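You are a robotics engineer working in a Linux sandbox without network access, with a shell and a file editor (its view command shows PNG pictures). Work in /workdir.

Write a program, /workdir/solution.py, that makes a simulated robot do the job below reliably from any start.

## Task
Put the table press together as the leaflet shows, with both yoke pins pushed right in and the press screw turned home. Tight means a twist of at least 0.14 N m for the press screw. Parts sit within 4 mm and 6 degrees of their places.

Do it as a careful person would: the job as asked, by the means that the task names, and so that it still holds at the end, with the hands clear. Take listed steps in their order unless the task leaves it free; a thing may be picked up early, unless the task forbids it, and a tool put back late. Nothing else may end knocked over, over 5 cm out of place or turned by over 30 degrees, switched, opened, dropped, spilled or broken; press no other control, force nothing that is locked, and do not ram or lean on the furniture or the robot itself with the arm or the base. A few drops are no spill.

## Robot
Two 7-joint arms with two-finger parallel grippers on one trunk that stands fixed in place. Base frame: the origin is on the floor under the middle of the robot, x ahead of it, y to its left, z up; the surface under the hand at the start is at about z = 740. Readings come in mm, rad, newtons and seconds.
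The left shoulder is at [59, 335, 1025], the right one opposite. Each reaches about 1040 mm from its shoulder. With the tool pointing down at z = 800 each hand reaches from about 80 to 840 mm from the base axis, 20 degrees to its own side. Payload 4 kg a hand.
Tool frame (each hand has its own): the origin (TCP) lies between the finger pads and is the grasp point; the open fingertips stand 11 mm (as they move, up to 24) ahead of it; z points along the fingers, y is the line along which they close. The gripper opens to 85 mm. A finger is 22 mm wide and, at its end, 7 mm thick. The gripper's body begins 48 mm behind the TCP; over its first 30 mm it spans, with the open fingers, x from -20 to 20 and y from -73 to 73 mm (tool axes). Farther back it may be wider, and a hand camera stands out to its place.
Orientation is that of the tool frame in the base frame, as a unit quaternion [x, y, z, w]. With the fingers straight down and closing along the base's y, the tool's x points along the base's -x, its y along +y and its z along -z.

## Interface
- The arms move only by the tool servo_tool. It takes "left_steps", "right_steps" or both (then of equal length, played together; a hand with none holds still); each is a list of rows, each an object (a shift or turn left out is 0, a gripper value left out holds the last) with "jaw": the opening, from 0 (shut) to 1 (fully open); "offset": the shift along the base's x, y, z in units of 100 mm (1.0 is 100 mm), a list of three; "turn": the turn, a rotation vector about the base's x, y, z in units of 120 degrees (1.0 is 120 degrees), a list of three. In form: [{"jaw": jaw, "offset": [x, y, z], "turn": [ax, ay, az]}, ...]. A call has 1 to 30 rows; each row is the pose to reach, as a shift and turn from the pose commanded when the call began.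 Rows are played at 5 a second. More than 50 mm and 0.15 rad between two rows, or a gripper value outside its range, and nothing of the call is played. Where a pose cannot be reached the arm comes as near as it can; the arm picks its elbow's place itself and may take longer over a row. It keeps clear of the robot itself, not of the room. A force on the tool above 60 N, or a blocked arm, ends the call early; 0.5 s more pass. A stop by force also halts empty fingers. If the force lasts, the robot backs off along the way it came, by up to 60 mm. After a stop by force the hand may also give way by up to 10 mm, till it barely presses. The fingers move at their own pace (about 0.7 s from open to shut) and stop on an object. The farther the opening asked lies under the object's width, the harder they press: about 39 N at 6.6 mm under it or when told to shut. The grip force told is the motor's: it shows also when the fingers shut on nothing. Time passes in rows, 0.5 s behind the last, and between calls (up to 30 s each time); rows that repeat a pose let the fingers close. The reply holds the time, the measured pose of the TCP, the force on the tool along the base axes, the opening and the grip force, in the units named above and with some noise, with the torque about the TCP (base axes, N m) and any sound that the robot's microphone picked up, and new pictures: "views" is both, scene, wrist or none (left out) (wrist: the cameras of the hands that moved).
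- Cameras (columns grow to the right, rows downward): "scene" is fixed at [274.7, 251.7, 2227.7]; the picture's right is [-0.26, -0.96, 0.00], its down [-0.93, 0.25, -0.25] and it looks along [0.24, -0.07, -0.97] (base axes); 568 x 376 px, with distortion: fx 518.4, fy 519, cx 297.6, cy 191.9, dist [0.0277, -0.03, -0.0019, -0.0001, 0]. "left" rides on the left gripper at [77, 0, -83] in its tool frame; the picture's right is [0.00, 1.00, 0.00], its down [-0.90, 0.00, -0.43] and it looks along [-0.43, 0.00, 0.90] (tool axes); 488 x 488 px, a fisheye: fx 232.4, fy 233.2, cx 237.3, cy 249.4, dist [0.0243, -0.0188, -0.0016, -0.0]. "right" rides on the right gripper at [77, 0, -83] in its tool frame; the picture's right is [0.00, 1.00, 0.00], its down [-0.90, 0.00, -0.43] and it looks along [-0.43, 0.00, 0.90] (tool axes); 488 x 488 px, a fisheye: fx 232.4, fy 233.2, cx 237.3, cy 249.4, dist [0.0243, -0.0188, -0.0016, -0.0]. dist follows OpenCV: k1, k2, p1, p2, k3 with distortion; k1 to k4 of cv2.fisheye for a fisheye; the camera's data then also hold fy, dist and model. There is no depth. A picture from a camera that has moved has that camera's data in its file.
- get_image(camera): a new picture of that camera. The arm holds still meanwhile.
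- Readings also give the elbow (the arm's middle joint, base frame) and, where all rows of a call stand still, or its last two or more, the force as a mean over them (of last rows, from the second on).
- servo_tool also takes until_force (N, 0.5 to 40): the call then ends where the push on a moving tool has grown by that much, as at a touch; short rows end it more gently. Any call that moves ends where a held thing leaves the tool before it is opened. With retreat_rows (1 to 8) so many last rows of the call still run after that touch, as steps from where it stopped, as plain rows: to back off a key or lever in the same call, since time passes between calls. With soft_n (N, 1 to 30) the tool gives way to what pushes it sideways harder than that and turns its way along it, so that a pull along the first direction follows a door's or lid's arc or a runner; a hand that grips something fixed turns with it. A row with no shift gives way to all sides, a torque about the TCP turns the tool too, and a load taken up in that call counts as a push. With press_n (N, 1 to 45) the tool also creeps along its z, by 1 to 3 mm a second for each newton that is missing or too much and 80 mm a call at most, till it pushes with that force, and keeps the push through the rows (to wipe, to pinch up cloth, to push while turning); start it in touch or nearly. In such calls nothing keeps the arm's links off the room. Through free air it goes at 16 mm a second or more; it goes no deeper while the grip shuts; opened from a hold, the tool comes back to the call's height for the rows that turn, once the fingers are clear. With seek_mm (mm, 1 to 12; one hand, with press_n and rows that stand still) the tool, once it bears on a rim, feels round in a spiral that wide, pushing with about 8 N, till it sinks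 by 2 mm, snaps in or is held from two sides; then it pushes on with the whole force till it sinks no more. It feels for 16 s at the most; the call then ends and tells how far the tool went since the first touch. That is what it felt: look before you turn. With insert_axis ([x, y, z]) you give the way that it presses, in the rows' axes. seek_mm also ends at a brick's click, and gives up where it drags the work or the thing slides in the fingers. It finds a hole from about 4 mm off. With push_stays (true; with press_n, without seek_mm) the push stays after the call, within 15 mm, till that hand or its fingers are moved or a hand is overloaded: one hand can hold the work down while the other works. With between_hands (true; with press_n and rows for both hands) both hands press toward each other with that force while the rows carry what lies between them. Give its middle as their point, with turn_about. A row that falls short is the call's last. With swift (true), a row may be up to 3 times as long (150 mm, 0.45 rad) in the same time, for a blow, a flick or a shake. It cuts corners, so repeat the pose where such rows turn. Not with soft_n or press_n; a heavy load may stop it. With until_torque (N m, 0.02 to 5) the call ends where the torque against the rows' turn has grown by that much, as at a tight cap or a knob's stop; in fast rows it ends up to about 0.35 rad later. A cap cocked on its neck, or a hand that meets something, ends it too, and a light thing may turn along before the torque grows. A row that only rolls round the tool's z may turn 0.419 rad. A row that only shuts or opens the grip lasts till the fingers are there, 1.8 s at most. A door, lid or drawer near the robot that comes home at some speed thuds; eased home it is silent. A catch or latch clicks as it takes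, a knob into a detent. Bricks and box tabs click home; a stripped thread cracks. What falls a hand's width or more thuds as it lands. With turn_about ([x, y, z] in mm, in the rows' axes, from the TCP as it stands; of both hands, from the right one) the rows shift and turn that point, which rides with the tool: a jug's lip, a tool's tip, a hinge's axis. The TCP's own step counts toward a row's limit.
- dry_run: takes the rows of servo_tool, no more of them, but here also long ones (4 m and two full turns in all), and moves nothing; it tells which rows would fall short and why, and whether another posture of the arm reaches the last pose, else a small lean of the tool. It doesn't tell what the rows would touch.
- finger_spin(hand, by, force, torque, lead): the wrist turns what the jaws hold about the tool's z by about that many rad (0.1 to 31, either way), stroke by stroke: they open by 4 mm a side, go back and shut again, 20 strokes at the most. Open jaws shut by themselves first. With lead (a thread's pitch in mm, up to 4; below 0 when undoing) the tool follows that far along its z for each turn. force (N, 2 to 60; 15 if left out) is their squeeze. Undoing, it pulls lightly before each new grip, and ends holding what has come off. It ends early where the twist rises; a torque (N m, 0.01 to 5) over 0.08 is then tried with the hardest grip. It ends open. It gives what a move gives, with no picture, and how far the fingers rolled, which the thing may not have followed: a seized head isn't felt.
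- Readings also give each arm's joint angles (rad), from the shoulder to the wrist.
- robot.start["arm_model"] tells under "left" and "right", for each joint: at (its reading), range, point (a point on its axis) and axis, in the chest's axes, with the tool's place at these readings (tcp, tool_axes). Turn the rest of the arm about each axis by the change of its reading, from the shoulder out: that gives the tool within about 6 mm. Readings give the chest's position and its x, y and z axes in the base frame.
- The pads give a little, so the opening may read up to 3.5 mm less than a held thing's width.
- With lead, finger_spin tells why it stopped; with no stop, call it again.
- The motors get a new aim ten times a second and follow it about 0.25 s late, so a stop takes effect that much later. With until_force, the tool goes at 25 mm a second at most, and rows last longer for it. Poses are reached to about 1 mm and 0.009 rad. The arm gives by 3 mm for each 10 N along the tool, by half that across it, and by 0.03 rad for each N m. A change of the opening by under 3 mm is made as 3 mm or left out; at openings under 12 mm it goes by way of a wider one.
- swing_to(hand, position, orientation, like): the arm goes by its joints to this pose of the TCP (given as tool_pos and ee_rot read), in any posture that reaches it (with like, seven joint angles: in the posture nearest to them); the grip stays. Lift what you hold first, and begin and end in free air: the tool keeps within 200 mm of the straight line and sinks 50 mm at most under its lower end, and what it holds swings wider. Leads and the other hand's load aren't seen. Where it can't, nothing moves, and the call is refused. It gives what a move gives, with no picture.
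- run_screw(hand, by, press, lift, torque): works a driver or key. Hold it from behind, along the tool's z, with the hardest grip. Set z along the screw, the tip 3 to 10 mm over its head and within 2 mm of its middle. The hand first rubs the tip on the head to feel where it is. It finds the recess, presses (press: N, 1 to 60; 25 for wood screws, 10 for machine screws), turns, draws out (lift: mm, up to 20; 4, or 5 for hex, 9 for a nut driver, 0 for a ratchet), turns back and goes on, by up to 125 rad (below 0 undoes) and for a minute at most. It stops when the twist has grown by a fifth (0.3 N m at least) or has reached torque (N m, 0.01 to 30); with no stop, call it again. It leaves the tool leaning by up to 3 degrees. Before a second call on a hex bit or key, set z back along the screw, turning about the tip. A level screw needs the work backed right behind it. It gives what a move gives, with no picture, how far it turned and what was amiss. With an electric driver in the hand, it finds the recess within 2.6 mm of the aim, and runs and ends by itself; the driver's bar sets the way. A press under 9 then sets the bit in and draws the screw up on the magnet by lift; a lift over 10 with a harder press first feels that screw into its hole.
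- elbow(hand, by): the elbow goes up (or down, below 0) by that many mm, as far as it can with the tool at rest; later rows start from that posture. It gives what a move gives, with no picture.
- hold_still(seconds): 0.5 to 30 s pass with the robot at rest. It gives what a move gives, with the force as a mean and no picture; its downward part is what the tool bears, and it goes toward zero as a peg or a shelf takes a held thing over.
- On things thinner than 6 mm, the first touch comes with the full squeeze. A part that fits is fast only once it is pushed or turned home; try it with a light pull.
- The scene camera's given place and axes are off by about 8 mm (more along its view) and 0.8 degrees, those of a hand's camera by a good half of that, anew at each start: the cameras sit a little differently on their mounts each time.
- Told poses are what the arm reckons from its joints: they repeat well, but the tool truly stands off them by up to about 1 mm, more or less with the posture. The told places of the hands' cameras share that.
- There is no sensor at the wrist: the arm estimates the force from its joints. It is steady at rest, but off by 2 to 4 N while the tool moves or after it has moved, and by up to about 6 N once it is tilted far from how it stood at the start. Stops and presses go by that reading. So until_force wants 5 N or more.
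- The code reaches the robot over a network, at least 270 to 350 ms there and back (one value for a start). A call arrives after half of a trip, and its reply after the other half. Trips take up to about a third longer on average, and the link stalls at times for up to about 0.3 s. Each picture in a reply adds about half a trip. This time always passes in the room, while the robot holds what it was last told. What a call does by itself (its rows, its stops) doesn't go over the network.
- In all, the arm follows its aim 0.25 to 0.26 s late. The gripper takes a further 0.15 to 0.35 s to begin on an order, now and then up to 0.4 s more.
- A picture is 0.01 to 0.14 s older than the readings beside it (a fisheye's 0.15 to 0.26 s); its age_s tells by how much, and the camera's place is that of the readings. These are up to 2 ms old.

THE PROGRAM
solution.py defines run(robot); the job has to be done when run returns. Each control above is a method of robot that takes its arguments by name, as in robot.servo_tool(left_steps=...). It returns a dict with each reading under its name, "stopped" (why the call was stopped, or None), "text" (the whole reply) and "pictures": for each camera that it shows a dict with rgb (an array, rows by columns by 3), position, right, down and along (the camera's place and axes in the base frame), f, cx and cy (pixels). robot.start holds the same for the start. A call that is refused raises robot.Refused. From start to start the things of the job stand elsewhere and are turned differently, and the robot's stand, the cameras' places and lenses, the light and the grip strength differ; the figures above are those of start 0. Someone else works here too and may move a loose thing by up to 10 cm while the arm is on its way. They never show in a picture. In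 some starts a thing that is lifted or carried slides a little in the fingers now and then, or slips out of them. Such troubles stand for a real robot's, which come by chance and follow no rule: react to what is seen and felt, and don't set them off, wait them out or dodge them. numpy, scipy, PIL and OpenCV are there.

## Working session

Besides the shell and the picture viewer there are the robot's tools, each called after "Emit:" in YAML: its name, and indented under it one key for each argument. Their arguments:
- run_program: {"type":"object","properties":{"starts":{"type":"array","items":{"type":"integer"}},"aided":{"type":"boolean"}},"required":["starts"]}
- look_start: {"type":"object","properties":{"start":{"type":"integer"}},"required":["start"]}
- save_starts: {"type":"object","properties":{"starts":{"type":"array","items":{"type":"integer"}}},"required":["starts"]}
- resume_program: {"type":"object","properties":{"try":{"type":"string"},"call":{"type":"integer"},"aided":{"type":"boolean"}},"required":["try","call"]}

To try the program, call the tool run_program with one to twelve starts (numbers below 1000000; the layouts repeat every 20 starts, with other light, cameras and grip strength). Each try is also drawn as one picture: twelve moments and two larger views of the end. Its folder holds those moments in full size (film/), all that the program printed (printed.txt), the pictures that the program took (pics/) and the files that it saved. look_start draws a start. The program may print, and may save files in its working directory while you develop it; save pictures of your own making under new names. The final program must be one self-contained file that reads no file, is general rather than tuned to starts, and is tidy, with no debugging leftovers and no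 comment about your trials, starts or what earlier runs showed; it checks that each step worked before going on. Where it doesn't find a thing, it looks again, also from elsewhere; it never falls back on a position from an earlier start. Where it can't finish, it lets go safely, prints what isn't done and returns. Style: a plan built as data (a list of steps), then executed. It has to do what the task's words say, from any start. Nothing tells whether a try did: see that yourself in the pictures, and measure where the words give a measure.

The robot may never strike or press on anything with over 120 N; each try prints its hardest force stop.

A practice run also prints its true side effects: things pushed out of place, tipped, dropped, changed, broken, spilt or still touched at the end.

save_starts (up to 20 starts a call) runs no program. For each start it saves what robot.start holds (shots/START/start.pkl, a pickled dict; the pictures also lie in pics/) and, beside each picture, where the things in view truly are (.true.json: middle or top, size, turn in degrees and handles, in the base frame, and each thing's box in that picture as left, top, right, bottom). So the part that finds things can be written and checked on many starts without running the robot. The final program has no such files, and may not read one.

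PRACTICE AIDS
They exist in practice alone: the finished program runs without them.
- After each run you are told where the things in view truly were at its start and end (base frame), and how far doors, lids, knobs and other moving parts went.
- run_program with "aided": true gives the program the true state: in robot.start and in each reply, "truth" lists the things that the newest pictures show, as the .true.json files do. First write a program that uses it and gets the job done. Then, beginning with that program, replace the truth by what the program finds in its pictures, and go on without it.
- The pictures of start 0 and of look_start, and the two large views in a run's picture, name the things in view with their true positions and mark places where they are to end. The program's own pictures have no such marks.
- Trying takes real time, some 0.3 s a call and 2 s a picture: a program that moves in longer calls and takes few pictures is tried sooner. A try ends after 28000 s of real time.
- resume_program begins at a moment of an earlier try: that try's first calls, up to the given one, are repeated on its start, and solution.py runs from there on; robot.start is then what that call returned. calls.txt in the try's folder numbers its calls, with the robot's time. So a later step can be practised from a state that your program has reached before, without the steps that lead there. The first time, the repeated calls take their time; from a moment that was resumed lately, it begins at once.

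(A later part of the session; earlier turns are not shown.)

```bash
cd /workdir && cat src/40_hand.py src/50_base.py
```

```text
# ---------------------------------------------------------------- a hand

FULL_OPENING = 85.0
CAMERA_IN_TOOL = np.array([77.0, 0.0, -83.0])
ROW_TURN = 8.0
MAX_ROWS = 30
TRAVEL_STEP, CARRY_STEP, TRAVEL_MARGIN = 36.0, 22.0, 20.0
SWING_FLOOR = TABLE + 320.0     # over all that stands on the table, with room for a swing to sink


def straight_path(start, goal, step):
    """Poses from start to goal, no more than a row apart."""
    distance, angle = gap(start, goal)
    count = max(1, int(np.ceil(max(distance / step, angle / ROW_TURN))))
    swing = rotvec(goal[:3, :3] @ start[:3, :3].T)
    return [pose(start[:3, 3] + (goal[:3, 3] - start[:3, 3]) * share, rotation(swing * share) @ start[:3, :3])
            for share in np.arange(1, count + 1) / count]


def turning_path(start, goal, windings, step):
    """Like straight_path, but the yaw takes so many extra full turns on the way."""
    (yaw, lean), (goal_yaw, goal_lean) = yaw_and_lean(start), yaw_and_lean(goal)
    spin = wrap(goal_yaw - yaw) + 360 * windings
    tilt = length(goal_lean - lean)
    angle = np.hypot(spin, tilt) + abs(spin) * 0.1 * (max(length(lean), length(goal_lean)) > 15)
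    count = max(1, int(np.ceil(max(gap(start, goal)[0] / step, angle / (ROW_TURN - 0.8)))))
    return [tool_pose(start[:3, 3] + (goal[:3, 3] - start[:3, 3]) * share, yaw + spin * share,
                      lean + (goal_lean - lean) * share) for share in np.arange(1, count + 1) / count]


def raised(p, height):
    return shift(z=max(0.0, height - p[2, 3])) @ p


class Hand:
    """One arm with its gripper and camera."""

    def __init__(self, robot, name):
        self.robot, self.name = robot, name
        self.side = 1 if name == "left" else -1
        self.chain = Chain(robot.start, name)
        self.mount = Mount()
        self.rest = tool_pose((480, self.side * 520, 1150), self.side * 60)
        self.base = None        # the press base, as this arm and its camera reckon
        self.load = None        # what it holds
        self.read(robot.start)

    def read(self, reply):
        def reading(key):
            return np.array(reply[f"{self.name}_{key}"], float)
        self.pose = pose(reading("tool_pos"), Rotation.from_quat(reading("ee_rot")).as_matrix())
        self.force, self.moment = reading("ft_force"), reading("moment")
        self.opening, self.joints = float(reading("grip_width")), reading("joint angles")
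        self.reply = reply
        if self.load and self.opening < self.load.width - 5:
            raise Slipped(f"the {self.load.kind.name} slipped out of the {self.name} hand")
        return reply["stopped"]

    @property
    def at(self):
        return self.pose[:3, 3]

    def call(self, control, **arguments):
        return self.read(getattr(self.robot, control)(hand=self.name, **arguments))

    def play(self, poses, opening=None, **options):
        """Plays poses as rows. Returns why the arm stopped early, or None."""
        while poses:
            count = next((i for i, p in enumerate(poses[:MAX_ROWS]) if gap(self.pose, p)[1] > 170), MAX_ROWS)
            rows = [{"offset": ((p[:3, 3] - self.at) / 100).tolist(),
                     "turn": (rotvec(p[:3, :3] @ self.pose[:3, :3].T) / np.radians(120)).tolist()}
                    for p in poses[:count]]
            if opening is not None:
                rows[0]["jaw"] = float(np.clip(opening / FULL_OPENING, 0, 1))
            stopped = self.read(self.robot.servo_tool(**{f"{self.name}_steps": rows}, **options))
            reached, poses = poses[:count][-1], poses[count:]
            if stopped:
                return stopped
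            if poses:
                if gap(self.pose, reached)[0] > 15 or gap(self.pose, reached)[1] > 6:
                    return "fell short"
                poses = straight_path(self.pose, poses[0], 45) + poses[1:]
        return None

    def move(self, *goals, step=TRAVEL_STEP, opening=None, rest=0, **options):
        """Goes straight through the goals, step mm a row."""
        path, last = [], self.pose
        for goal in goals:
            path += straight_path(last, goal, step)
            last = goal
        return self.play(path + [last] * rest, opening, **options)

    def set_opening(self, opening):
        self.play([self.pose] * 2, opening)
        self.play([self.pose])

    def points(self, opening=None):
        """The outside of the hand and its load, in the tool frame."""
        own = hand_points(round(self.opening if opening is None else opening))
        return np.vstack([own, apply(self.load.held, self.load.kind.points)]) if self.load else own

    def hurdle(self, line, solids, points, step):
        """The line of poses, raised just so far that these points of the tool pass over the solids."""
        floor = min(line[0][2, 3], line[-1][2, 3])
        ceiling = max(solid.bounds[1, 2] for solid in solids) + np.linalg.norm(points, axis=1).max()

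        def at_height(p, height):
            return self.eased(shift(z=height - p[2, 3]) @ p)

        def lowest(p):
            heights = np.arange(floor, ceiling, 12.0)[::-1]
            return next((h + 12 for h in heights if clearance(apply(at_height(p, h), points), solids) < TRAVEL_MARGIN), floor)

        needed = np.array([lowest(p) for p in line])
        needed[[0, -1]] = np.maximum(needed[[0, -1]], (line[0][2, 3], line[-1][2, 3]))
        index = np.arange(len(line))
        needed = (needed - 0.8 * step * (np.abs(index - index[:, None]) - 1).clip(0)).max(1)
        needed = np.minimum(np.maximum.accumulate(needed), np.maximum.accumulate(needed[::-1])[::-1])
        corners = [line[0], *(at_height(p, height) for p, height in zip(line, needed)), line[-1]]
        return [p for a, b in zip(corners, corners[1:]) for p in straight_path(a, b, 1.35 * step)]

    def route(self, start, joints, goal, solids, points, step):
        """A low path clear of these solids that the arm can follow from these joint angles; None if there is none."""
        spin = wrap(yaw_and_lean(goal)[0] - yaw_and_lean(start)[0])
        options = []
        for windings in (0, -1, 1):
            if abs(joints[6] - self.side * 0.85 * np.radians(spin + 360 * windings)) < 4.2:
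                path = self.hurdle([start] + turning_path(start, goal, windings, step), solids, points, step)
                track = self.chain.follow(joints, path)
                if track is not None and abs(self.chain.swivel(track[-1])) < 80 and \
                        self.chain.room(track) > min(0.06, self.chain.room(joints) - 0.02):
                    options.append((min(self.chain.room(track[-1]), 0.3) - 0.001 * len(path), windings, path))
        return max(options)[2] if options else None

    def posture(self, goal):
        """Joint angles for a pose, with the elbow up and a little outward; None if out of reach."""
        seed = np.array([-0.2, 0.5, -0.6, 1.5, 0.3, 1.2, 0.0])
        tool = self.chain.forward(seed)[0]
        tracks = [self.chain.follow(seed, turning_path(tool, goal, windings, 60.0)) for windings in (0, -1, 1)]
        ends = [track[-1] for track in tracks if track is not None]
        joints = min(ends, key=lambda end: abs(end[6]), default=None)
        if joints is None:
            return None
        for _ in range(40):
            error = self.side * self.chain.swivel(joints) + 12 + 9 * joints[6]
            if abs(error) < 3:
                break
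            tool, points, axes = self.chain.forward(joints)
            idle = np.linalg.svd(np.vstack([np.cross(axes, tool[:3, 3] - points).T / 300, axes.T]))[2][-1]
            trials = [joints + sign * 0.08 * idle for sign in (1, -1)]
            trial = min(trials, key=lambda q: abs(self.side * self.chain.swivel(q) + 12 + 9 * q[6]))
            track = self.chain.follow(trial, [goal])
            if track is None:
                break
            joints = track[-1]
        return joints if self.chain.room(joints) > 0.05 else None

    def swing(self, goal):
        """Goes to a pose high in free air, into the usual posture."""
        joints = self.posture(goal)
        if joints is None:
            raise Failed(f"the {self.name} arm cannot reach {goal[:3, 3].round()}")
        self.call("swing_to", position=goal[:3, 3].tolist(), like=joints.tolist(),
                  orientation=Rotation.from_matrix(goal[:3, :3]).as_quat().tolist())

    def unwind(self, goal, points):
        """Swings, high up and near the shoulder, into a posture from which the goal is easy to reach."""
        height = SWING_FLOOR + np.linalg.norm(points[points[:, 2] > -40], axis=1).max()

        def drawn_in(p):
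            away = length((p[:3, 3] - self.chain.shoulder)[:2])
            return self.eased(shift(*((480 - away) * self.outward(p[:3, 3]))) @ raised(p, height))

        trace("   SWING", self.name, round(height), where(self.pose), "to", where(goal))  # DEV
        self.move(self.eased(raised(self.pose, height - 60)), drawn_in(self.pose))
        self.swing(drawn_in(goal))

    def travel(self, goal, solids, opening=None):
        """Goes to a pose without touching these solids."""
        points = self.points() if opening is None else np.vstack([self.points(), self.points(opening)])
        step = CARRY_STEP if self.load else TRAVEL_STEP
        for attempt in range(3):
            if gap(self.pose, goal)[0] < 1 and gap(self.pose, goal)[1] < 1 and opening is None:
                return
            path = self.route(self.pose, self.joints, goal, solids, points, step) if attempt != 1 else None
            if not path:
                self.unwind(goal, points)
                path = self.route(self.pose, self.joints, goal, solids, points, step)
            stopped = self.play(path, opening) if path else "no way"
            distance, angle = gap(self.pose, goal)
            if distance < 5 and angle < 3:
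                return
            trace("   SHORT", self.name, round(distance), round(angle), stopped, where(goal), self.joints)  # DEV
            if stopped and "force" in stopped:
                break
        raise Failed(f"the {self.name} hand did not get to {goal[:3, 3].round()}")

    def look(self):
        """A picture of this hand's camera, taken at rest."""
        self.play([self.pose], views="wrist")
        return View(self.reply["pictures"][self.name], self.pose, self.opening, self.mount)

    def outward(self, point):
        """The level direction from the shoulder to a point."""
        return unit((np.asarray(point) - self.chain.shoulder)[:2])

    def eased(self, tool):
        """The pose, leant outward or inward about the TCP as far as the arm's reach needs."""
        if self.chain.strain(tool) == 0:
            return tool
        way = np.cross([*self.outward(tool[:3, 3]), 0], Z)
        for angle in sorted(range(-40, 70, 2), key=abs):
            leant = pose(tool[:3, 3], turn(way, angle)[:3, :3] @ tool[:3, :3])
            if self.chain.strain(leant) == 0:
                return leant
        return tool

    def awkwardness(self, tool):
        """By how many degrees a pose's yaw comes too near the ends of the last joint."""
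        turned = self.side * (yaw_and_lean(tool)[0] - heading(self.outward(tool[:3, 3])))
        return max(0.0, abs(wrap(turned - 165)) - 130)

    def viewpoint(self, target, yaw, distance, lean=(0.0, 0.0), off_axis=15.0):
        """A pose from which the camera sees the target, leaning as far as the arm's reach needs."""
        sight = turn(Y, -off_axis)[:3, 2]
        for extra in sorted(range(-40, 68, 4), key=abs):
            tool = tool_pose((0, 0, 0), yaw, np.asarray(lean) + extra * self.outward(target))
            tool = shift(*(target - apply(tool, CAMERA_IN_TOOL + distance * sight))) @ tool
            if self.chain.strain(tool) == 0:
                break
        return tool


# ---------------------------------------------------------------- the press base

FLOOR_TOP = TABLE + 66.6        # the slotted floor of the press
SOCKET_TOP = TABLE + 61.6
SOCKET_Y = 116.0
SOCKET_HALF = (12.6, 16.6)
SLOT_RADIUS = 64.0
WORK_AREA = ((220.0, 960.0), (-560.0, 800.0))


def floor_outline():
    """Slots, grooves and socket mouths. The base's frame lies on its floor, x away from the spout."""
    slot = [straight_edge((69.9, -13.4, 0), (69.9, 13.4, 0), X, trim=2.5),
            round_edge(57.8, 0, np.linspace(-10, 10, 5)), round_edge(74.3, 0, np.linspace(-10, 10, 3))]
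    for s in (1, -1):
        slot += [straight_edge((58, s * 13.4, 0), (69.9, s * 13.4, 0), s * Y, 3.0, 2.5),
                 straight_edge((12, s * 2.05, 0), (54, s * 2.05, 0), s * Y, 10.0, 5.0)]
    mouth = rectangle_edges(6.6, 10.6, SOCKET_TOP - FLOOR_TOP, inward=1.0, spacing=3.0)
    return np.vstack([moved(turn(Z, 30 * k), np.vstack(slot)) for k in range(12)] +
                     [moved(shift(y=s * SOCKET_Y), mouth) for s in (1, -1)])


FLOOR_OUTLINE = floor_outline()
PAN_RADIUS, PAN_UNDERSIDE, BELOW_FLOOR = 92.0, -38.0, TABLE - FLOOR_TOP
BASE_SOLIDS = [cylinder(HERE, PAN_RADIUS, PAN_UNDERSIDE, -7), cylinder(HERE, 77, PAN_UNDERSIDE, 0),
               cylinder(HERE, 50, BELOW_FLOOR, 0), box(shift(x=-100), 16, 12, PAN_UNDERSIDE - 6, -9),
               box(HERE, 50, 140, BELOW_FLOOR, BELOW_FLOOR + 9),
               *[box(shift(y=side * SOCKET_Y), *SOCKET_HALF, BELOW_FLOOR, SOCKET_TOP - FLOOR_TOP) for side in (1, -1)]]


def spot_base(views):
    """The rough middle of the round red floor."""
    grid = level_grid(*WORK_AREA, FLOOR_TOP, 3.0)
    along, across = stencil_axes(130, 3.0, 0)
    radius = np.hypot(along, across)
    disc = [(0, contrast_stencil(radius < 78, (radius > 105) & (radius < 130) & (np.abs(across) < 90)))]
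    charts = [view.chart(grid) for view in views]
    score, point, _ = max((best_match(redness(rgb) * seen, grid, disc) for rgb, seen in charts), key=lambda m: m[0])
    return point if score > 0.4 else None


def match_floor(view, near):
    """The base's pose in one picture, by the pattern of its slots."""
    grid = grid_around(near, 125, FLOOR_TOP, 1.0)
    rgb, seen = view.chart(grid)
    stencils = []
    for yaw in range(-14, 16, 2):
        along, across = stencil_axes(75, 1.0, yaw)
        radius, angle = np.hypot(along, across), np.radians(wrap(np.degrees(np.arctan2(across, along)), 30))
        slots = (radius > 58) & (radius * np.cos(angle) < 70) & (radius * np.abs(np.sin(angle)) < 13.4)
        stencils.append((yaw, contrast_stencil((radius > 50) & (radius < 74) & ~slots, slots)))
    _, point, yaw = best_match(np.clip(rgb[..., 0] - rgb[..., 1], 0, None) * seen, grid, stencils)
    return fit_outline([view], lambda eye: FLOOR_OUTLINE, flat(*point, yaw), (9, 9, 9, 2, 2, 3), bright_red,
                       reaches=(5, 3, 2, 1.5))


def calibrate(views, near):
    """Finds the offset of a camera's mount and the base's pose from pictures taken from several sides."""
    fits = [(view, match_floor(view, near)) for view in views]
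    fits = [(view, fit) for view, fit in fits if fit.share > 0.6 and fit.count > 150]
    if len(fits) < 3:
        return None
    marks = [(view, find_edges(view, fit.pose, FLOOR_OUTLINE, 1.5, bright_red)) for view, fit in fits]
    guess = flat(*np.mean([fit.pose[:2, 3] for _, fit in fits], 0), FLOOR_TOP, heading(fits[0][1].pose[:3, 0]))

    def base_of(values):
        return nudged(guess, np.array([values[6], values[7], 0, 0, 0, values[8]]))

    def misses(values):
        return np.concatenate([m.misses(view, inverse(view.camera(values[:6])) @ base_of(values))
                               for view, m in marks] + [0.1 * values[:3], values[3:6]])

    best = least_squares(misses, np.zeros(9), loss="soft_l1", f_scale=0.4)
    if np.median(np.abs(best.fun)) > 0.6:
        return None
    views[0].mount.offset = best.x[:6]
    return base_of(best.x)


def balance_white(views, base):
    """Sets a camera's white balance by the grey table around the base."""
    grid = grid_around(base[:3, 3] + 100 * X, 200, TABLE, 4.0)
    views[0].mount.balance = np.ones(3, np.float32)
    colours = np.vstack([rgb[seen] for rgb, seen in (view.chart(grid) for view in views)])
    colours = colours[(np.ptp(colours, axis=1) < 0.3 * colours.max(1)) & (colours.max(1) < 250) & (colours.min(1) > 40)]
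    if len(colours) > 100:
        grey = np.median(colours / colours.mean(1, keepdims=True), 0)
        views[0].mount.balance = (1 / grey).astype(np.float32)
```

```bash
cd /workdir && cat src/60_parts.py
```

```text
# ---------------------------------------------------------------- the loose parts

@dataclass
class Hold:
    """A way to grip a part: the tool's pose in the part's frame."""
    tool: np.ndarray
    width: float
    cost: float
    play: float = 7.0           # room on each side between the open fingers and the part

    @property
    def opening(self):
        return self.width + 2 * self.play


def holds(site, width, tilts, reaches, cost=0.0, play=7.0):
    """Holds at a site whose z is the way in and whose y is the closing line; the fingertips reach so far past it."""
    return [Hold(site @ turn(Y, tilt) @ shift(z=reach - fingertip(width)), width,
                 cost + 0.3 * abs(tilt) + 2 * (reaches[0] - reach), play) for tilt in tilts for reach in reaches]


@dataclass(eq=False)
class Kind:
    """All that is known of one kind of part, in its own frame."""
    name: str
    outline: Callable           # its edges as seen from an eye
    tint: Callable              # how much a colour is the part's own
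    solids: list
    find: Callable              # the parts that pictures show, as they are laid out, in an area of the table
    alike: list = field(default_factory=lambda: [HERE])     # the turns that leave it as it was
    holds: list = field(default_factory=list)               # those that are fit for putting it in
    rough_holds: list = field(default_factory=list)         # those that only serve to set it down elsewhere
    rests: list = field(default_factory=list)               # the turns in which it may lie; it is set down in the first
    cue: Callable = None                                    # what gives it away in a picture
    probes: np.ndarray = None                               # points where the cue shows (+1) or does not (-1)

    def points(self):
        return np.vstack([solid.points() for solid in self.solids])

    def middle(self):
        return (self.points.min(0) + self.points.max(0)) / 2

    def distance(self, a, b):
        """How far the part in one pose stands out of itself in another."""
        return np.min([solid.distance(apply(inverse(a) @ b, self.points)) for solid in self.solids], axis=0).max()


@dataclass(eq=False)
class Part:
    """A part where it was last seen, with the fixture that holds it there."""
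    kind: Kind
    pose: np.ndarray
    fixture: list = field(default_factory=list)

    def solids(self):
        return [solid.moved(self.pose) for solid in self.kind.solids]

    @property
    def points(self):
        return apply(self.pose, self.kind.points)

    @property
    def middle(self):
        return apply(self.pose, self.kind.middle)


def refit(views, kind, guess, spread, hidden_by=(), axes=HERE, **options):
    """Fits a part's pose with the spread given in other axes, which ride with the part."""
    to_part = inverse(guess) @ axes
    screens = [solid.moved(inverse(guess)) for solid in hidden_by]

    def model(eye):
        eye = apply(to_part, eye)
        return moved(inverse(to_part), unhidden(eye, kind.outline(eye), screens))

    fit = fit_outline(views, model, axes, spread, kind.tint, **options)
    return replace(fit, pose=fit.pose @ inverse(to_part))


def lattice(xs, ys, zs, weight=1.0):
    return np.array(list(itertools.product(xs, ys, zs, [weight])), float)


def ring(radius, z, count, weight=1.0):
    return np.array([(*turn(Z, angle)[:2, 0] * radius, z, weight) for angle in np.arange(count) * 360 / count])


def spins(step):
    return [turn(Z, angle) for angle in range(0, 360, step)]


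def on_table(p):
    """The upright pose on the table under this one."""
    return flat(p[0, 3], p[1, 3], TABLE, heading(p[:3, 0]))


# ---- staves: the frame lies on the top, x along the width

STAVE_WIDTH, STAVE_THICK, STAVE_LENGTH = 26.0, 11.0, 100.0
RACK_PITCH, RACK_HEIGHT, RACK_STAVE_TOP = 42.0, 30.0, TABLE + 106.0
RACK_PLACES = [shift(y=RACK_PITCH * (k - 2.5)) for k in range(6)]


def stave_outline(eye):
    corner = np.array([STAVE_WIDTH / 2, STAVE_THICK / 2, 0])
    return box_outline(eye, -corner - STAVE_LENGTH * Z, corner, (3, 1, 6), rounding=2.0)


def find_staves(views, area):
    """The staves that stand in racks."""
    grid = level_grid(*area, RACK_STAVE_TOP, 2.5)
    oak = evidence(views, oakness, grid, (-4, -25, -50))

    def layers():
        for yaw in range(0, 180, 3):
            across, along = np.abs(stencil_axes(135, 2.5, yaw))
            stave = (np.abs(wrap(along - RACK_PITCH / 2, RACK_PITCH)) < 5.5) & (across < 13) & (along < 120)
            yield yaw, filtered(oak, contrast_stencil(stave, (along < 130) & (across < 26) & ~stave))

    def in_rack(top):
        return box(on_table(top), 25, 26, 0, RACK_HEIGHT)

    def outline_above_rack(eye, places):
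        edges = np.vstack([moved(place, stave_outline(eye - place[:3, 3])) for place in places])
        return edges[edges[:, 2] > -72]

    def stands_at(top):
        return evidence(views, oakness, apply(top, level_grid((-9, 10), (-3, 4), 0, 3.0)), (-4, -25, -50)).mean() > 0.5

    found = []
    for _, point, yaw in peaks(layers(), grid, 3, 150):
        places = [place for place in RACK_PLACES if stands_at(flat(*point, yaw) @ place)]
        if places:
            rack = fit_outline(views, lambda eye: outline_above_rack(eye, places), flat(*point, yaw), (4, 4, 0, 0, 0, 3), oakness)
            tops = [rack.pose @ place for place in places]
            fits = [fit_outline(views, lambda eye: outline_above_rack(eye, [HERE]), top, (2, 2, 0, 0, 0, 1), oakness)
                    for top in tops]
            trace("     rack", round(rack.share, 2), *[f"{f.share:.2f}" for f in fits], rack.pose[:2, 3].round())  # DEV
            if rack.share > 0.25:
                found += [(rack.count, Part(STAVE, fit.pose, [in_rack(fit.pose)])) for fit in fits if fit.share > 0.2]
    return [part for _, part in sorted(found, key=lambda pair: -pair[0])]


STAVE_FLIPS = [spin @ shift(z=-STAVE_LENGTH / 2) @ flip @ shift(z=STAVE_LENGTH / 2)
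               for flip in (HERE, turn(X, 180)) for spin in spins(180)]
STAVE = Kind("stave", stave_outline, oakness, [box(HERE, STAVE_WIDTH / 2, STAVE_THICK / 2, -STAVE_LENGTH, 0)],
             find_staves, STAVE_FLIPS,
             holds(shift(z=-12) @ FINGERS_DOWN, STAVE_THICK, range(-20, 31, 10), (14,)) +
             holds(shift(z=-12) @ turn(Z, 90) @ FINGERS_DOWN, STAVE_WIDTH, range(-20, 31, 10), (14,), 200),
             rests=[HERE, turn(X, 90), turn(Y, 90)], cue=oakness, probes=lattice((-9, 9), (-3, 3), range(-95, 0, 15)))


# ---- the hoop: the frame lies on its top

HOOP_INNER, HOOP_OUTER, HOOP_HEIGHT = 59.0, 78.0, 19.0
HOOP_MIDDLE = (HOOP_INNER + HOOP_OUTER) / 2


def hoop_outline(eye):
    return np.vstack([round_edge(HOOP_INNER, 0, np.arange(0, 360, 4), inward=1.0),
                      cylinder_outline(eye, HOOP_OUTER, -HOOP_HEIGHT, 0, spacing=6.0)])


def find_hoop(views, area):
    """The hoop, by the step from its shaded inside to its rim all round."""
    grid = level_grid(*area, TABLE + HOOP_HEIGHT, 2.5)
    light, grey = evidence(views, lightness, grid), evidence(views, greyness, grid)
    along, across = stencil_axes(80, 2.5, 0)
    radius, sector = np.hypot(along, across), np.degrees(np.arctan2(across, along)) // 45 % 8
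    rim, shade = (radius > 61) & (radius < 72), (radius > 49) & (radius < 57)
    steps = np.sort([filtered(light, contrast_stencil(rim & (sector == k), shade & (sector == k))) for k in range(8)], 0)
    score, point, _ = peaks([(0, steps[1:4].mean(0) * filtered(grey, rim / rim.sum()) ** 2)], grid)[0]
    fit = fit_outline(views, hoop_outline, pose(point), (4, 4, 0, 0, 0, 0))
    return [Part(HOOP, fit.pose)] if score > 0.1 and fit.share > 0.5 else []


HOOP = Kind("hoop", hoop_outline, None,
            [box(spin @ shift(y=HOOP_MIDDLE), 17, 9.5, -HOOP_HEIGHT, 0) for spin in spins(30)], find_hoop, spins(30),
            holds(shift(0, HOOP_MIDDLE, -8) @ FINGERS_DOWN, HOOP_OUTER - HOOP_INNER, (0, -10, 10, -20, 20), (1, -1), play=8.5) +
            holds(shift(0, -HOOP_MIDDLE, -8) @ FINGERS_DOWN, HOOP_OUTER - HOOP_INNER, (0, -10, 10, -20, 20), (1, -1), play=8.5),
            rests=[HERE], cue=edginess,
            probes=np.vstack([ring(HOOP_INNER, 0, 18), ring(HOOP_OUTER, 0, 18), ring(HOOP_MIDDLE, 0, 18, -1.5)]))


# ---- the pressing plate: the frame lies on its underside

PLATE_RADIUS, PLATE_THICK, POST_RADIUS, PLATE_HEIGHT = 55.0, 11.0, 11.5, 93.0
PLATE_SOLIDS = [cylinder(HERE, PLATE_RADIUS, 0, PLATE_THICK), cylinder(HERE, POST_RADIUS, 0, PLATE_HEIGHT)]


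def plate_outline(eye):
    disc, post = PLATE_SOLIDS
    rim = cylinder_outline(eye, PLATE_RADIUS, 0, PLATE_THICK, spacing=5.0)
    cap = round_edge(POST_RADIUS - 0.5, PLATE_HEIGHT, np.arange(0, 360, 10))
    sides = cylinder_outline(eye, POST_RADIUS, 45, PLATE_HEIGHT, (False, False), 5.0)
    return np.vstack([unhidden(eye, rim, [post]), unhidden(eye, np.vstack([cap, sides]), [disc])])


def find_plate(views, area):
    grid = level_grid(*area, TABLE + PLATE_THICK, 2.5)
    radius = np.hypot(*stencil_axes(75, 2.5, 0))
    disc = contrast_stencil((radius > 25) & (radius < 53), (radius > 60) & (radius < 75))
    score, point, _ = best_match(evidence(views, oakness, grid), grid, [(0, disc)])
    fit = fit_outline(views, plate_outline, pose(point - PLATE_THICK * Z), (4, 4, 0, 0, 0, 0))
    return [Part(PLATE, fit.pose)] if score > 0.2 and fit.share > 0.4 else []


PLATE = Kind("pressing plate", plate_outline, None, PLATE_SOLIDS, find_plate, spins(15),
             holds(shift(z=PLATE_HEIGHT - 12) @ FINGERS_DOWN, 2 * POST_RADIUS, range(-20, 41, 10), (14,), play=9),
             rests=[HERE, turn(X, 118)], cue=oakness,
             probes=np.vstack([ring(52, 5, 16), ring(60, 5, 16, -1), lattice((-6, 6), (-6, 6), (55, 78)),
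                               lattice((0,), (0,), (93,), -2)]))


# ---- the yoke: the frame lies on its nut, y along the bar

BAR_HALF, BAR_SIDE, NUT_RADIUS, NUT_BORE = 126.0, 22.0, 17.0, 6.8
LEG_HALF, YOKE_HEIGHT, YOKE_STAND_TOP = (6.0, 10.0), 177.0, TABLE + 182.5


def yoke_outline(eye):
    half = BAR_SIDE / 2
    bar = box_outline(eye, (-half, -BAR_HALF, -BAR_SIDE), (half, BAR_HALF, 0), (1.5, 6, 3))
    rim = round_edge(NUT_RADIUS, 0, np.arange(0, 360, 6), inward=1.0)
    edges = [bar[np.abs(bar[:, 1]) > NUT_RADIUS + 4], rim[np.abs(rim[:, 0]) < half - 2]]
    for side in (1, -1):
        middle = side * SOCKET_Y * Y
        leg = box_outline(eye, middle - (*LEG_HALF, YOKE_HEIGHT), middle + (*LEG_HALF, -BAR_SIDE), (1, 1.5, 6))
        leg = leg[(leg[:, 2] > 35 - YOKE_HEIGHT) & (leg[:, 2] < -BAR_SIDE - 1)]
        edges.append(unhidden(eye, leg, [box(HERE, half + 1, BAR_HALF + 1, -BAR_SIDE, 1)]))
    return np.vstack(edges)


def find_yoke(views, area):
    grid = level_grid(*area, YOKE_STAND_TOP, 2.5)
    stencils = []
    for yaw in range(0, 180, 2):
        across, along = np.abs(stencil_axes(150, 2.5, yaw))
        bar = (across < 11) & (along > NUT_RADIUS) & (along < BAR_HALF)
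        stencils.append((yaw, contrast_stencil(bar, (across < 24) & (along < BAR_HALF + 20) & ~bar)))
    score, point, yaw = best_match(evidence(views, greenness, grid, (-2, -18)), grid, stencils)
    fit = fit_outline(views, yoke_outline, flat(*point, yaw), (4, 4, 1, 0.3, 1, 2), greenness)
    return [Part(YOKE, fit.pose, [box(on_table(fit.pose), 30, 142, 0, 30)])] if score > 0.15 and fit.share > 0.4 else []


YOKE = Kind("yoke", yoke_outline, greenness,
            [box(HERE, BAR_SIDE / 2, BAR_HALF, -BAR_SIDE, 0)] +
            [box(shift(y=side * SOCKET_Y), *LEG_HALF, -YOKE_HEIGHT, 0) for side in (1, -1)], find_yoke, spins(180),
            holds(shift(z=-11) @ turn(Z, 90) @ FINGERS_DOWN, BAR_SIDE, range(-10, 46, 5), (13,), play=13),
            rests=[turn(Y, 90), turn(Y, -90)], cue=greenness,
            probes=np.vstack([lattice((-6, 6), (-115, -75, -35, 35, 75, 115), (-17, -5)),
                              lattice((0,), (-121, -111, 111, 121), range(-170, -30, 27))]))


# ---- the pins: the frame lies where handle and shaft meet, z toward the tip

HANDLE_RADIUS, HANDLE_LENGTH, PIN_RADIUS, PIN_LENGTH = 8.0, 40.0, 4.0, 32.0
TRAY_HEIGHT, PIN_IN_TRAY = 12.0, TABLE + 18.0
PIN_HANDLE = cylinder(HERE, HANDLE_RADIUS, -HANDLE_LENGTH, 0)


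def pin_outline(eye):
    handle = cylinder_outline(eye, HANDLE_RADIUS, -HANDLE_LENGTH, 0, spacing=2.0)
    shaft = cylinder_outline(eye, PIN_RADIUS, 0, PIN_LENGTH, (False, True), spacing=2.0)
    return np.vstack([handle[(handle[:, 2] < -0.1) | (eye[2] < 0)], unhidden(eye, shaft, [PIN_HANDLE])])


def find_pins(views, area):
    """The pins in their tray, by their black handles and the shafts that stand out from what is beside them."""
    grid = level_grid(*area, PIN_IN_TRAY + 2, 2.0)
    black, light, wood = (evidence(views, tint, grid) for tint in (blackness, lightness, woodiness))

    def layers():
        for yaw in range(0, 360, 6):
            along, across = stencil_axes(52, 2.0, yaw)
            across = np.abs(across)
            handle = (across < 7) & (along > -39) & (along < -1)
            around = (across < 15) & (along > -47) & (along < 8) & ((across > 9) | (along < -41) | (along > 1))
            ahead = (along > 6) & (along < 30)
            shaft = contrast_stencil(ahead & (across < 3), ahead & (across > 7) & (across < 12))
            standing_out = np.abs(filtered(light, shaft)) + np.abs(filtered(wood, shaft))
            yield yaw, filtered(black, contrast_stencil(handle, around)) * (0.4 + 0.6 * ramp(standing_out, 0, 0.6))

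    pins = []
    for score, point, yaw in peaks(layers(), grid, 4, 36):
        guess = frame((*point[:2], PIN_IN_TRAY), Z, turn(Z, yaw)[:3, 0])
        fit = fit_outline(views, pin_outline, guess, (0, 3, 3, 5, 0, 0))
        tray = box(flat(*fit.pose[:2, 3], TABLE, heading(fit.pose[:3, 2])) @ shift(x=-4), 45, 22, 0, TRAY_HEIGHT)
        trace("     pin", round(score, 2), round(fit.share, 2), fit.pose[:2, 3].round(), round(heading(fit.pose[:3, 2])))  # DEV
        if score > 0.25 and fit.share > 0.4:
            pins.append(Part(PIN, fit.pose, [tray]))
    return pins


PIN = Kind("pin", pin_outline, None, [PIN_HANDLE, cylinder(HERE, PIN_RADIUS, 0, PIN_LENGTH)], find_pins, spins(10),
           holds(frame((0, 0, -22), -Z, -X), 2 * HANDLE_RADIUS, range(-25, 11, 5), (4.5, 3, 1.5, 0), play=6),
           rests=[turn(Y, -90)], cue=blackness,
           probes=np.vstack([lattice((-4, 4), (-4, 4), (-36, -25, -15, -4)), lattice((0,), (0,), (-46, 6, 12), -1),
                             ring(13, -20, 6, -0.7)]))


# ---- the press screw: the frame lies on its tip, z toward its head and x along its tommy bar

SHAFT_RADIUS, SHAFT_LENGTH, HUB_RADIUS, SCREW_LENGTH = 5.5, 45.5, 13.0, 79.5
TOMMY_RADIUS, TOMMY_HALF, TOMMY_HEIGHT = 5.5, 35.0, 69.0
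TOMMY = shift(z=TOMMY_HEIGHT) @ turn(Y, 90)
SCREW_SOLIDS = [cylinder(HERE, SHAFT_RADIUS, 0, SHAFT_LENGTH), cylinder(HERE, HUB_RADIUS, SHAFT_LENGTH, SCREW_LENGTH),
                cylinder(TOMMY, TOMMY_RADIUS, -TOMMY_HALF, TOMMY_HALF)]
BLOCK_HALF, BLOCK_HEIGHT = 35.0, 50.0


def screw_outline(eye):
    _, hub, tommy = SCREW_SOLIDS
    arms = moved(TOMMY, cylinder_outline(apply(inverse(TOMMY), eye), TOMMY_RADIUS, -TOMMY_HALF, TOMMY_HALF, spacing=2.0))
    arms = unhidden(eye, arms, [hub])
    if eye[2] > SCREW_LENGTH + length(eye[:2]):
        return np.vstack([arms, round_edge(HUB_RADIUS - 1.5, SCREW_LENGTH, np.arange(0, 360, 9))])
    shaft = cylinder_outline(eye, SHAFT_RADIUS, 0, SHAFT_LENGTH, (True, False), 2.0)
    head = cylinder_outline(eye, HUB_RADIUS, SHAFT_LENGTH, SCREW_LENGTH, spacing=2.0)
    return np.vstack([arms, unhidden(eye, shaft, [hub, tommy]), unhidden(eye, head, [tommy])])


def screw_layers(views, grid, yaws, patches):
    """Score maps for a set of patches, each a mask and whether its streaks run along the screw or across it."""
    edges, grey = evidence(views, grain, grid), evidence(views, greyness, grid)
    for yaw in yaws:
        along, across = stencil_axes(56, 1.5, yaw)
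        lengthwise = -(edges * np.exp(-2j * np.radians(yaw))).real
        masks = patches(along, across)
        scores = np.array([filtered(sign * lengthwise, mask / mask.sum()).clip(0) + 0.03 for mask, sign in masks])
        whole = sum(mask for mask, _ in masks)
        yield yaw, scores.prod(0) ** (1 / len(masks)) * ramp(filtered(grey, whole / whole.sum()), 0.15, 0.55)


def find_screw(views, area):
    """The screw, lying or upright, by the streaks of light along its chrome parts."""
    def lying(along, across):
        along = along + SHAFT_LENGTH
        return [((np.abs(across) < 8) & (along > 2) & (along < SHAFT_LENGTH - 3), 1),
                ((np.abs(across) < 15) & (along > SHAFT_LENGTH + 2) & (along < SCREW_LENGTH - 2), 1),
                *[((np.abs(across - side * 25) < 9) & (np.abs(along - TOMMY_HEIGHT) < 8), -1) for side in (1, -1)]]

    def upright(along, across):
        return [*[((np.abs(along - side * 24) < 9) & (np.abs(across) < 7), 1) for side in (1, -1)],
                *[((np.abs(across - side * 11) < 4) & (np.abs(along) < 5), 1) for side in (1, -1)],
                *[((np.abs(along - side * 35) < 3) & (np.abs(across) < 4), -1) for side in (1, -1)]]

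    fits = []
    grid = level_grid(*area, TABLE + HUB_RADIUS, 1.5)
    for score, point, yaw in peaks(screw_layers(views, grid, range(0, 360, 6), lying), grid, 3):
        guess = flat(*point, yaw + 90) @ turn(X, 90) @ shift(z=-SHAFT_LENGTH)
        fits.append((score, fit_outline(views, screw_outline, guess, (3, 0.3, 3, 0.3, 4, 4))))
    grid = level_grid(*area, TABLE + 76, 1.5)
    for score, point, yaw in peaks(screw_layers(views, grid, range(0, 180, 6), upright), grid, 3):
        guess = flat(*point[:2], TABLE + 3, yaw)
        fits.append((score, fit_outline(views, screw_outline, guess, (3, 3, 3, 0, 0, 4))))
    fits.sort(key=lambda found: -found[0] * found[1].share)
    trace("     screw", *[f"{s:.2f}/{f.share:.2f} {f.pose[:3, 3].round()}{'U' if f.pose[2, 2] > .9 else ''}" for s, f in fits[:3]])  # DEV
    return [Part(SCREW, fit.pose) for score, fit in fits if score * fit.share > 0.1]


def screw_holds():
    """By the hub from above, by the hub from the side, and by an arm of the tommy bar."""
    found = holds(shift(z=SCREW_LENGTH - 12) @ FINGERS_DOWN, 2 * HUB_RADIUS, range(-40, 41, 10), (14, 8), play=9)
    for camera in (Z, -Z):
        for roll, height, play in itertools.product((0, -20, 20), (49, 46), (9, 5)):
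            found += holds(turn(Z, roll) @ frame(height * Z, camera, -Y), 2 * HUB_RADIUS, range(-30, 31, 10), (9, 6, 3),
                           cost=20 + abs(roll) + 3 * (49 - height) + 5 * (9 - play), play=play)
    for camera, arm in itertools.product((X, -X), (28, -28)):
        found += holds(frame((arm, 0, TOMMY_HEIGHT), camera, -Y), 2 * TOMMY_RADIUS, range(-20, 21, 10), (10, 6), cost=120)
    return found


SCREW = Kind("press screw", screw_outline, None, SCREW_SOLIDS, find_screw, spins(180), screw_holds(),
             rests=[turn(X, 90), turn(X, -90), turn(Y, 90), HERE], cue=glint,
             probes=np.vstack([lattice((0,), (0,), range(3, 45, 8)), lattice((-7, 7), (-7, 7), (50, 62, 75)),
                               lattice((-32, -25, -18, 18, 25, 32), (0,), (TOMMY_HEIGHT,)),
                               lattice((-24, 24), (0,), (20, 50), -1)]))


def block_outline(eye):
    return rectangle_edges(BLOCK_HALF, BLOCK_HALF, BLOCK_HEIGHT)


def find_block(views, area):
    """The wooden block that the screw may stand in."""
    grid = level_grid(*area, TABLE + BLOCK_HEIGHT, 2.5)
    wood = evidence(views, lambda rgb: woodiness(rgb) * (1 - oakness(rgb)) * (1 - redness(rgb)), grid, (0, -25))

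    def layers():
        for yaw in range(0, 90, 5):
            reach = np.abs(stencil_axes(70, 2.5, yaw)).max(0)
            yield yaw, filtered(wood, contrast_stencil((reach > 15) & (reach < 34), (reach > 37) & (reach < 47)))

    fits = [fit_outline(views, block_outline, flat(*point[:2], TABLE, yaw), (4, 4, 0, 0, 0, 4))
            for _, point, yaw in peaks(layers(), grid, 6, 60)]
    trace("     block", *[f"{f.share:.2f} {f.pose[:2, 3].round()}" for f in fits])  # DEV
    return [Part(BLOCK, fit.pose) for fit in sorted(fits, key=lambda found: -found.share) if fit.share > 0.35]


BLOCK = Kind("block", block_outline, None, [box(HERE, BLOCK_HALF, BLOCK_HALF, 0, BLOCK_HEIGHT)], find_block)
```

```bash
cd /workdir && cat src/65_stray.py src/70_bench.py
```

```text
# ---------------------------------------------------------------- parts that lie anyhow

VOXEL, HIGHEST_STRAY, UNSURE = 3.0, 200.0, 0.3


class Carving:
    """For each voxel over an area of the table, how well all pictures agree that it looks like a kind of part."""

    def __init__(self, views, area, cue, solids, lookalikes):
        layers = [level_grid(*area, z, VOXEL) for z in np.arange(TABLE + 1, TABLE + HIGHEST_STRAY, VOXEL)]
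        self.voxels = np.array(layers, np.float32).transpose(2, 1, 0, 3)
        total, count = 0.0, 0
        for view in views:
            planes = np.dstack([cue(view.smooth * view.mount.balance), view.sight(solids, lookalikes)]).astype(np.float32)
            uv = view.project(self.voxels).astype(np.float32).reshape(len(self.voxels), -1, 2)
            value, sight = cv2.remap(planes, uv, None, cv2.INTER_LINEAR).reshape(*self.voxels.shape[:3], 2).T
            seen = np.linalg.norm(self.voxels - view.eye, axis=-1).T < sight + 2
            total, count = total + seen * np.log(value + 0.1), count + seen
        self.values = (np.exp((total + 0.7 * np.log(UNSURE + 0.1)) / (count + 0.7)) - 0.1).T.copy()
        likely = np.flatnonzero(self.values > UNSURE / 2)
        points = self.voxels.reshape(-1, 3)[likely]
        for solid in solids:
            near = np.flatnonzero(((points > solid.bounds[0]) & (points < solid.bounds[1])).all(1))
            self.values.flat[likely[near[solid.distance(points[near]) < -2]]] = 0

    def at(self, points):
        index = np.rint((points - self.voxels[0, 0, 0]) / VOXEL).astype(int)
        inside = ((index >= 0) & (index < self.values.shape)).all(-1)
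        return inside * self.values.take(np.ravel_multi_index(np.moveaxis(index, -1, 0), self.values.shape, "clip"))


def likely_poses(kind, carving, count=8):
    """Poses of a part that suit the carving, by hill climbing from many random ones."""
    random = np.random.default_rng(0)
    probes, weights = kind.probes[:, :3] - kind.middle, kind.probes[:, 3] / kind.probes[:, 3].clip(0).sum()

    def scores(middles, axes):
        return carving.at(middles[..., None, :] + probes @ axes.swapaxes(-1, -2)) @ weights

    def turns(vectors):
        return Rotation.from_rotvec(vectors.reshape(-1, 3), degrees=True).as_matrix().reshape(*vectors.shape, 3)

    odds, many = (carving.values.ravel().astype(float) - UNSURE).clip(0) ** 4 + 1e-30, 120000
    axes = turns(random.uniform(0, 360, (many, 1)) * Z) @ turns(random.normal(0, 30, (many, 3)) * random.random((many, 1)))
    axes = axes @ random.choice(np.array(kind.rests)[:, :3, :3], many)
    middles = carving.voxels.reshape(-1, 3)[random.choice(len(odds), many, p=odds / odds.sum())]
    middles = middles - (axes @ random.choice(probes[weights > 0], many)[..., None])[..., 0]
    best = np.argsort(-scores(middles, axes))[:600]
    middles, axes, each = middles[best], axes[best], np.arange(len(best))
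    for stride in np.geomspace(7, 0.7, 16):
        steps = random.normal(0, stride, (len(each), 14, 6)) * (np.arange(14) > 0)[:, None]
        middles = middles[:, None] + steps[..., :3]
        axes = turns(steps[..., 3:] * 50 / np.abs(probes).max()) @ axes[:, None]
        best = scores(middles, axes).argmax(1)
        middles, axes = middles[each, best], axes[each, best]
    found = []
    for k in np.argsort(-scores(middles, axes)):
        guess = pose(middles[k], axes[k]) @ shift(*-kind.middle)
        if len(found) < count and all(kind.distance(guess, other) > 7 for other in found):
            found.append(guess)
    return found


def find_strays(kind, views, area, solids, lookalikes):
    """The parts of a kind that pictures show in any pose among the known solids, the surest first."""
    carving = Carving(views, area, kind.cue, solids, [solid.grown(3) for solid in lookalikes])
    fits = []
    for guess in likely_poses(kind, carving):
        fits.append(refit(views, kind, guess, (3, 3, 3, 4, 6, 6), solids, guess @ shift(*kind.middle), reaches=(5, 3.5, 2.5, 1.5)))
    fits.sort(key=lambda fit: -fit.weight)
    trace("     stray", kind.name, *[f"{f.crisp:.2f}/{f.count} {apply(f.pose, kind.middle).round()}" for f in fits[:3]])  # DEV
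    STRAY_FITS[:] = fits  # DEV
    return [Part(kind, fit.pose) for fit in fits if fit.share > 0.4 and fit.count > 25]
STRAY_FITS = []  # DEV


# ---------------------------------------------------------------- the bench

COUNTS = {STAVE: 12, YOKE: 1, HOOP: 1, PLATE: 1, PIN: 2, BLOCK: 1, SCREW: 1}
TABLE_AROUND_BASE = ((-150.0, 400.0), (-570.0, 590.0))
LOW_THINGS = box(flat(600, 100, TABLE), 2000, 2000, 0, PLATE_HEIGHT)
UNSEEN = box(flat(600, 100, TABLE), 2000, 2000, 0, YOKE_STAND_TOP - TABLE)
LEAFLET = [box(shift(500, 300), 190, 330, BELOW_FLOOR, 90), box(shift(500, 300), 100, 330, BELOW_FLOOR, 200)]
TOURS = [[(-40, 230, 90), (220, 170, 90), (220, 440, 90), (-40, 440, 90)],
         [(60, 460, 150), (280, 330, 150), (250, 60, 150), (40, 200, 150), (-80, 100, 30)]]


class Bench:
    """The two hands and what is known of the table."""

    def __init__(self, robot):
        self.robot = robot
        self.hands = self.left, self.right = Hand(robot, "left"), Hand(robot, "right")
        self.base, self.press = None, []
        self.loose, self.fitted, self.fixtures = [], [], []
        self.filled = set()
        self.busy = self.right

    def solids(self, without=None):
        """All that stands on the table. Until the tall yoke is found, it may stand anywhere."""
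        parts = [part for part in self.loose + self.fitted if part is not without]
        unseen = [] if any(part.kind is YOKE for part in self.loose + self.fitted) or YOKE in self.carried() else [UNSEEN]
        return self.press + self.fixtures + unseen + [solid for part in parts for solid in part.solids + part.fixture]

    def carried(self):
        return [hand.load.kind for hand in self.hands if hand.load]

    def travel(self, hand, goal, opening=None):
        """A part is carried low; an empty hand keeps above things that may have been moved."""
        hand.travel(goal, self.solids() + [TABLE_TOP if hand.load else LOW_THINGS], opening)

    def park(self, hand):
        if gap(hand.pose, hand.rest)[0] > 10:
            self.travel(hand, hand.rest)

    def use(self, hand):
        """Makes room for this hand."""
        self.park(self.right if hand is self.left else self.left)
        self.busy = hand
        return hand

    def nearer(self, point):
        return min(self.hands, key=lambda hand: length((point - hand.chain.shoulder)[:2]))

    def views(self, hand, stations):
        """Pictures from those of these poses that the hand can take."""
        pictures = []
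        for station in stations:
            while clearance(apply(station, hand.points()), self.solids()) < TRAVEL_MARGIN:
                station = hand.eased(shift(z=15) @ station)
            if hand.posture(station) is not None:
                self.travel(self.use(hand), station)
                pictures.append(hand.look())
        return pictures

    def of_kind(self, kind):
        return [part for part in self.loose if part.kind is kind]

    def missing(self, kind):
        return COUNTS[kind] - sum(part.kind is kind for part in self.loose + self.fitted)

    def forget(self, part):
        self.loose.remove(part)
        self.fixtures += part.fixture

    def has_room_for(self, part):
        """Whether a part can be where it seems to be, given all else that is known."""
        others = [other for other in self.loose + self.fitted if {part.kind, other.kind} != {SCREW, BLOCK}]
        solids = self.press + [solid for other in others for solid in other.solids]
        if not part.fixture:
            solids += self.fixtures + [solid for other in others for solid in other.fixture]
        return clearance((part.points + part.middle) / 2, solids) > 0

    def take_stock(self, views, area, kinds):
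        """Notes anew what stands in an area of the table."""
        table = np.array(TABLE_AROUND_BASE) + self.base[:2, 3:]
        area = np.clip(area, table[:, :1], table[:, 1:])
        self.loose = [part for part in self.loose if part.kind not in kinds or
                      not ((area[:, 0] < part.middle[:2]) & (part.middle[:2] < area[:, 1])).all()]
        for kind in kinds:
            if views and self.missing(kind) > 0:
                for part in kind.find(views, area):
                    if self.missing(kind) > 0 and self.has_room_for(part):
                        self.loose.append(part)
                        trace("  found", kind.name, part.pose[:3, 3].round(), part.pose[:3, 2])  # DEV

    def tour(self, hand, stations, kinds):
        """Looks over this hand's side of the table."""
        x, y = self.base[:2, 3]
        views = self.views(hand, [hand.viewpoint(np.array([x + dx, y + hand.side * dy, TABLE]), hand.side * yaw, 400,
                                                 off_axis=20) for dx, dy, yaw in stations])
        self.take_stock(views, (WORK_AREA[0], sorted((y - hand.side * 70, y + hand.side * 900))), kinds)

    def look_around(self, point, kinds, reach=170.0):
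        """Looks closely at one place, from three sides."""
        hand = self.nearer(point)
        ahead = heading(hand.outward(point))
        views = self.views(hand, [hand.viewpoint(point, ahead + hand.side * yaw, 270, off_axis=18) for yaw in (60, 150, 240)])
        self.take_stock(views, point[:2, None] + [-reach, reach], kinds)

    def search(self, kind):
        """Looks over the table, first in the usual way and then from elsewhere, till such a part is found."""
        for stations, hand in itertools.product(TOURS, self.hands):
            if not self.of_kind(kind):
                self.tour(hand, stations, [kind])
        if not self.of_kind(kind):
            raise Failed(f"no {kind.name} is to be seen")


def find_base(bench):
    """Finds the press base, and by it the true places of both hand cameras."""
    for hand in bench.hands:
        hand.swing(hand.rest)
    near = None
    for hand in bench.hands:
        bench.use(hand)
        for x, y in ((480, 150), (650, 150), (480, -100), (480, 400)):
            if near is None:
                views = bench.views(hand, [hand.viewpoint(np.array([x, y, FLOOR_TOP]), 0, 340, off_axis=20)])
                near = spot_base(views) if views else None
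        if near is None:
            raise Failed("the press base is nowhere to be seen")
        views, base = [], None
        for yaw, distance, tilt in ((0, 190, 0), (0, 200, 25), (90, 180, 0), (180, 190, 0), (135, 230, 0), (45, 230, 0)):
            station = hand.viewpoint(near, hand.side * yaw, distance, tilt * turn(Z, hand.side * yaw)[:2, 0])
            hand.travel(station, [TABLE_TOP] if views else [UNSEEN])
            views.append(hand.look())
            base = calibrate(views, near) if len(views) >= 4 else None
            if base is not None:
                break
        if base is None:
            raise Failed(f"the {hand.name} camera does not make out the slots of the base")
        balance_white(views, base)
        hand.base = bench.base = base
        near = base[:3, 3]
    bench.press = [solid.moved(bench.base) for solid in BASE_SOLIDS + LEAFLET]


def survey(bench):
    for hand in (bench.right, bench.left):
        bench.tour(hand, TOURS[0], list(COUNTS))
    bench.search(YOKE)
```

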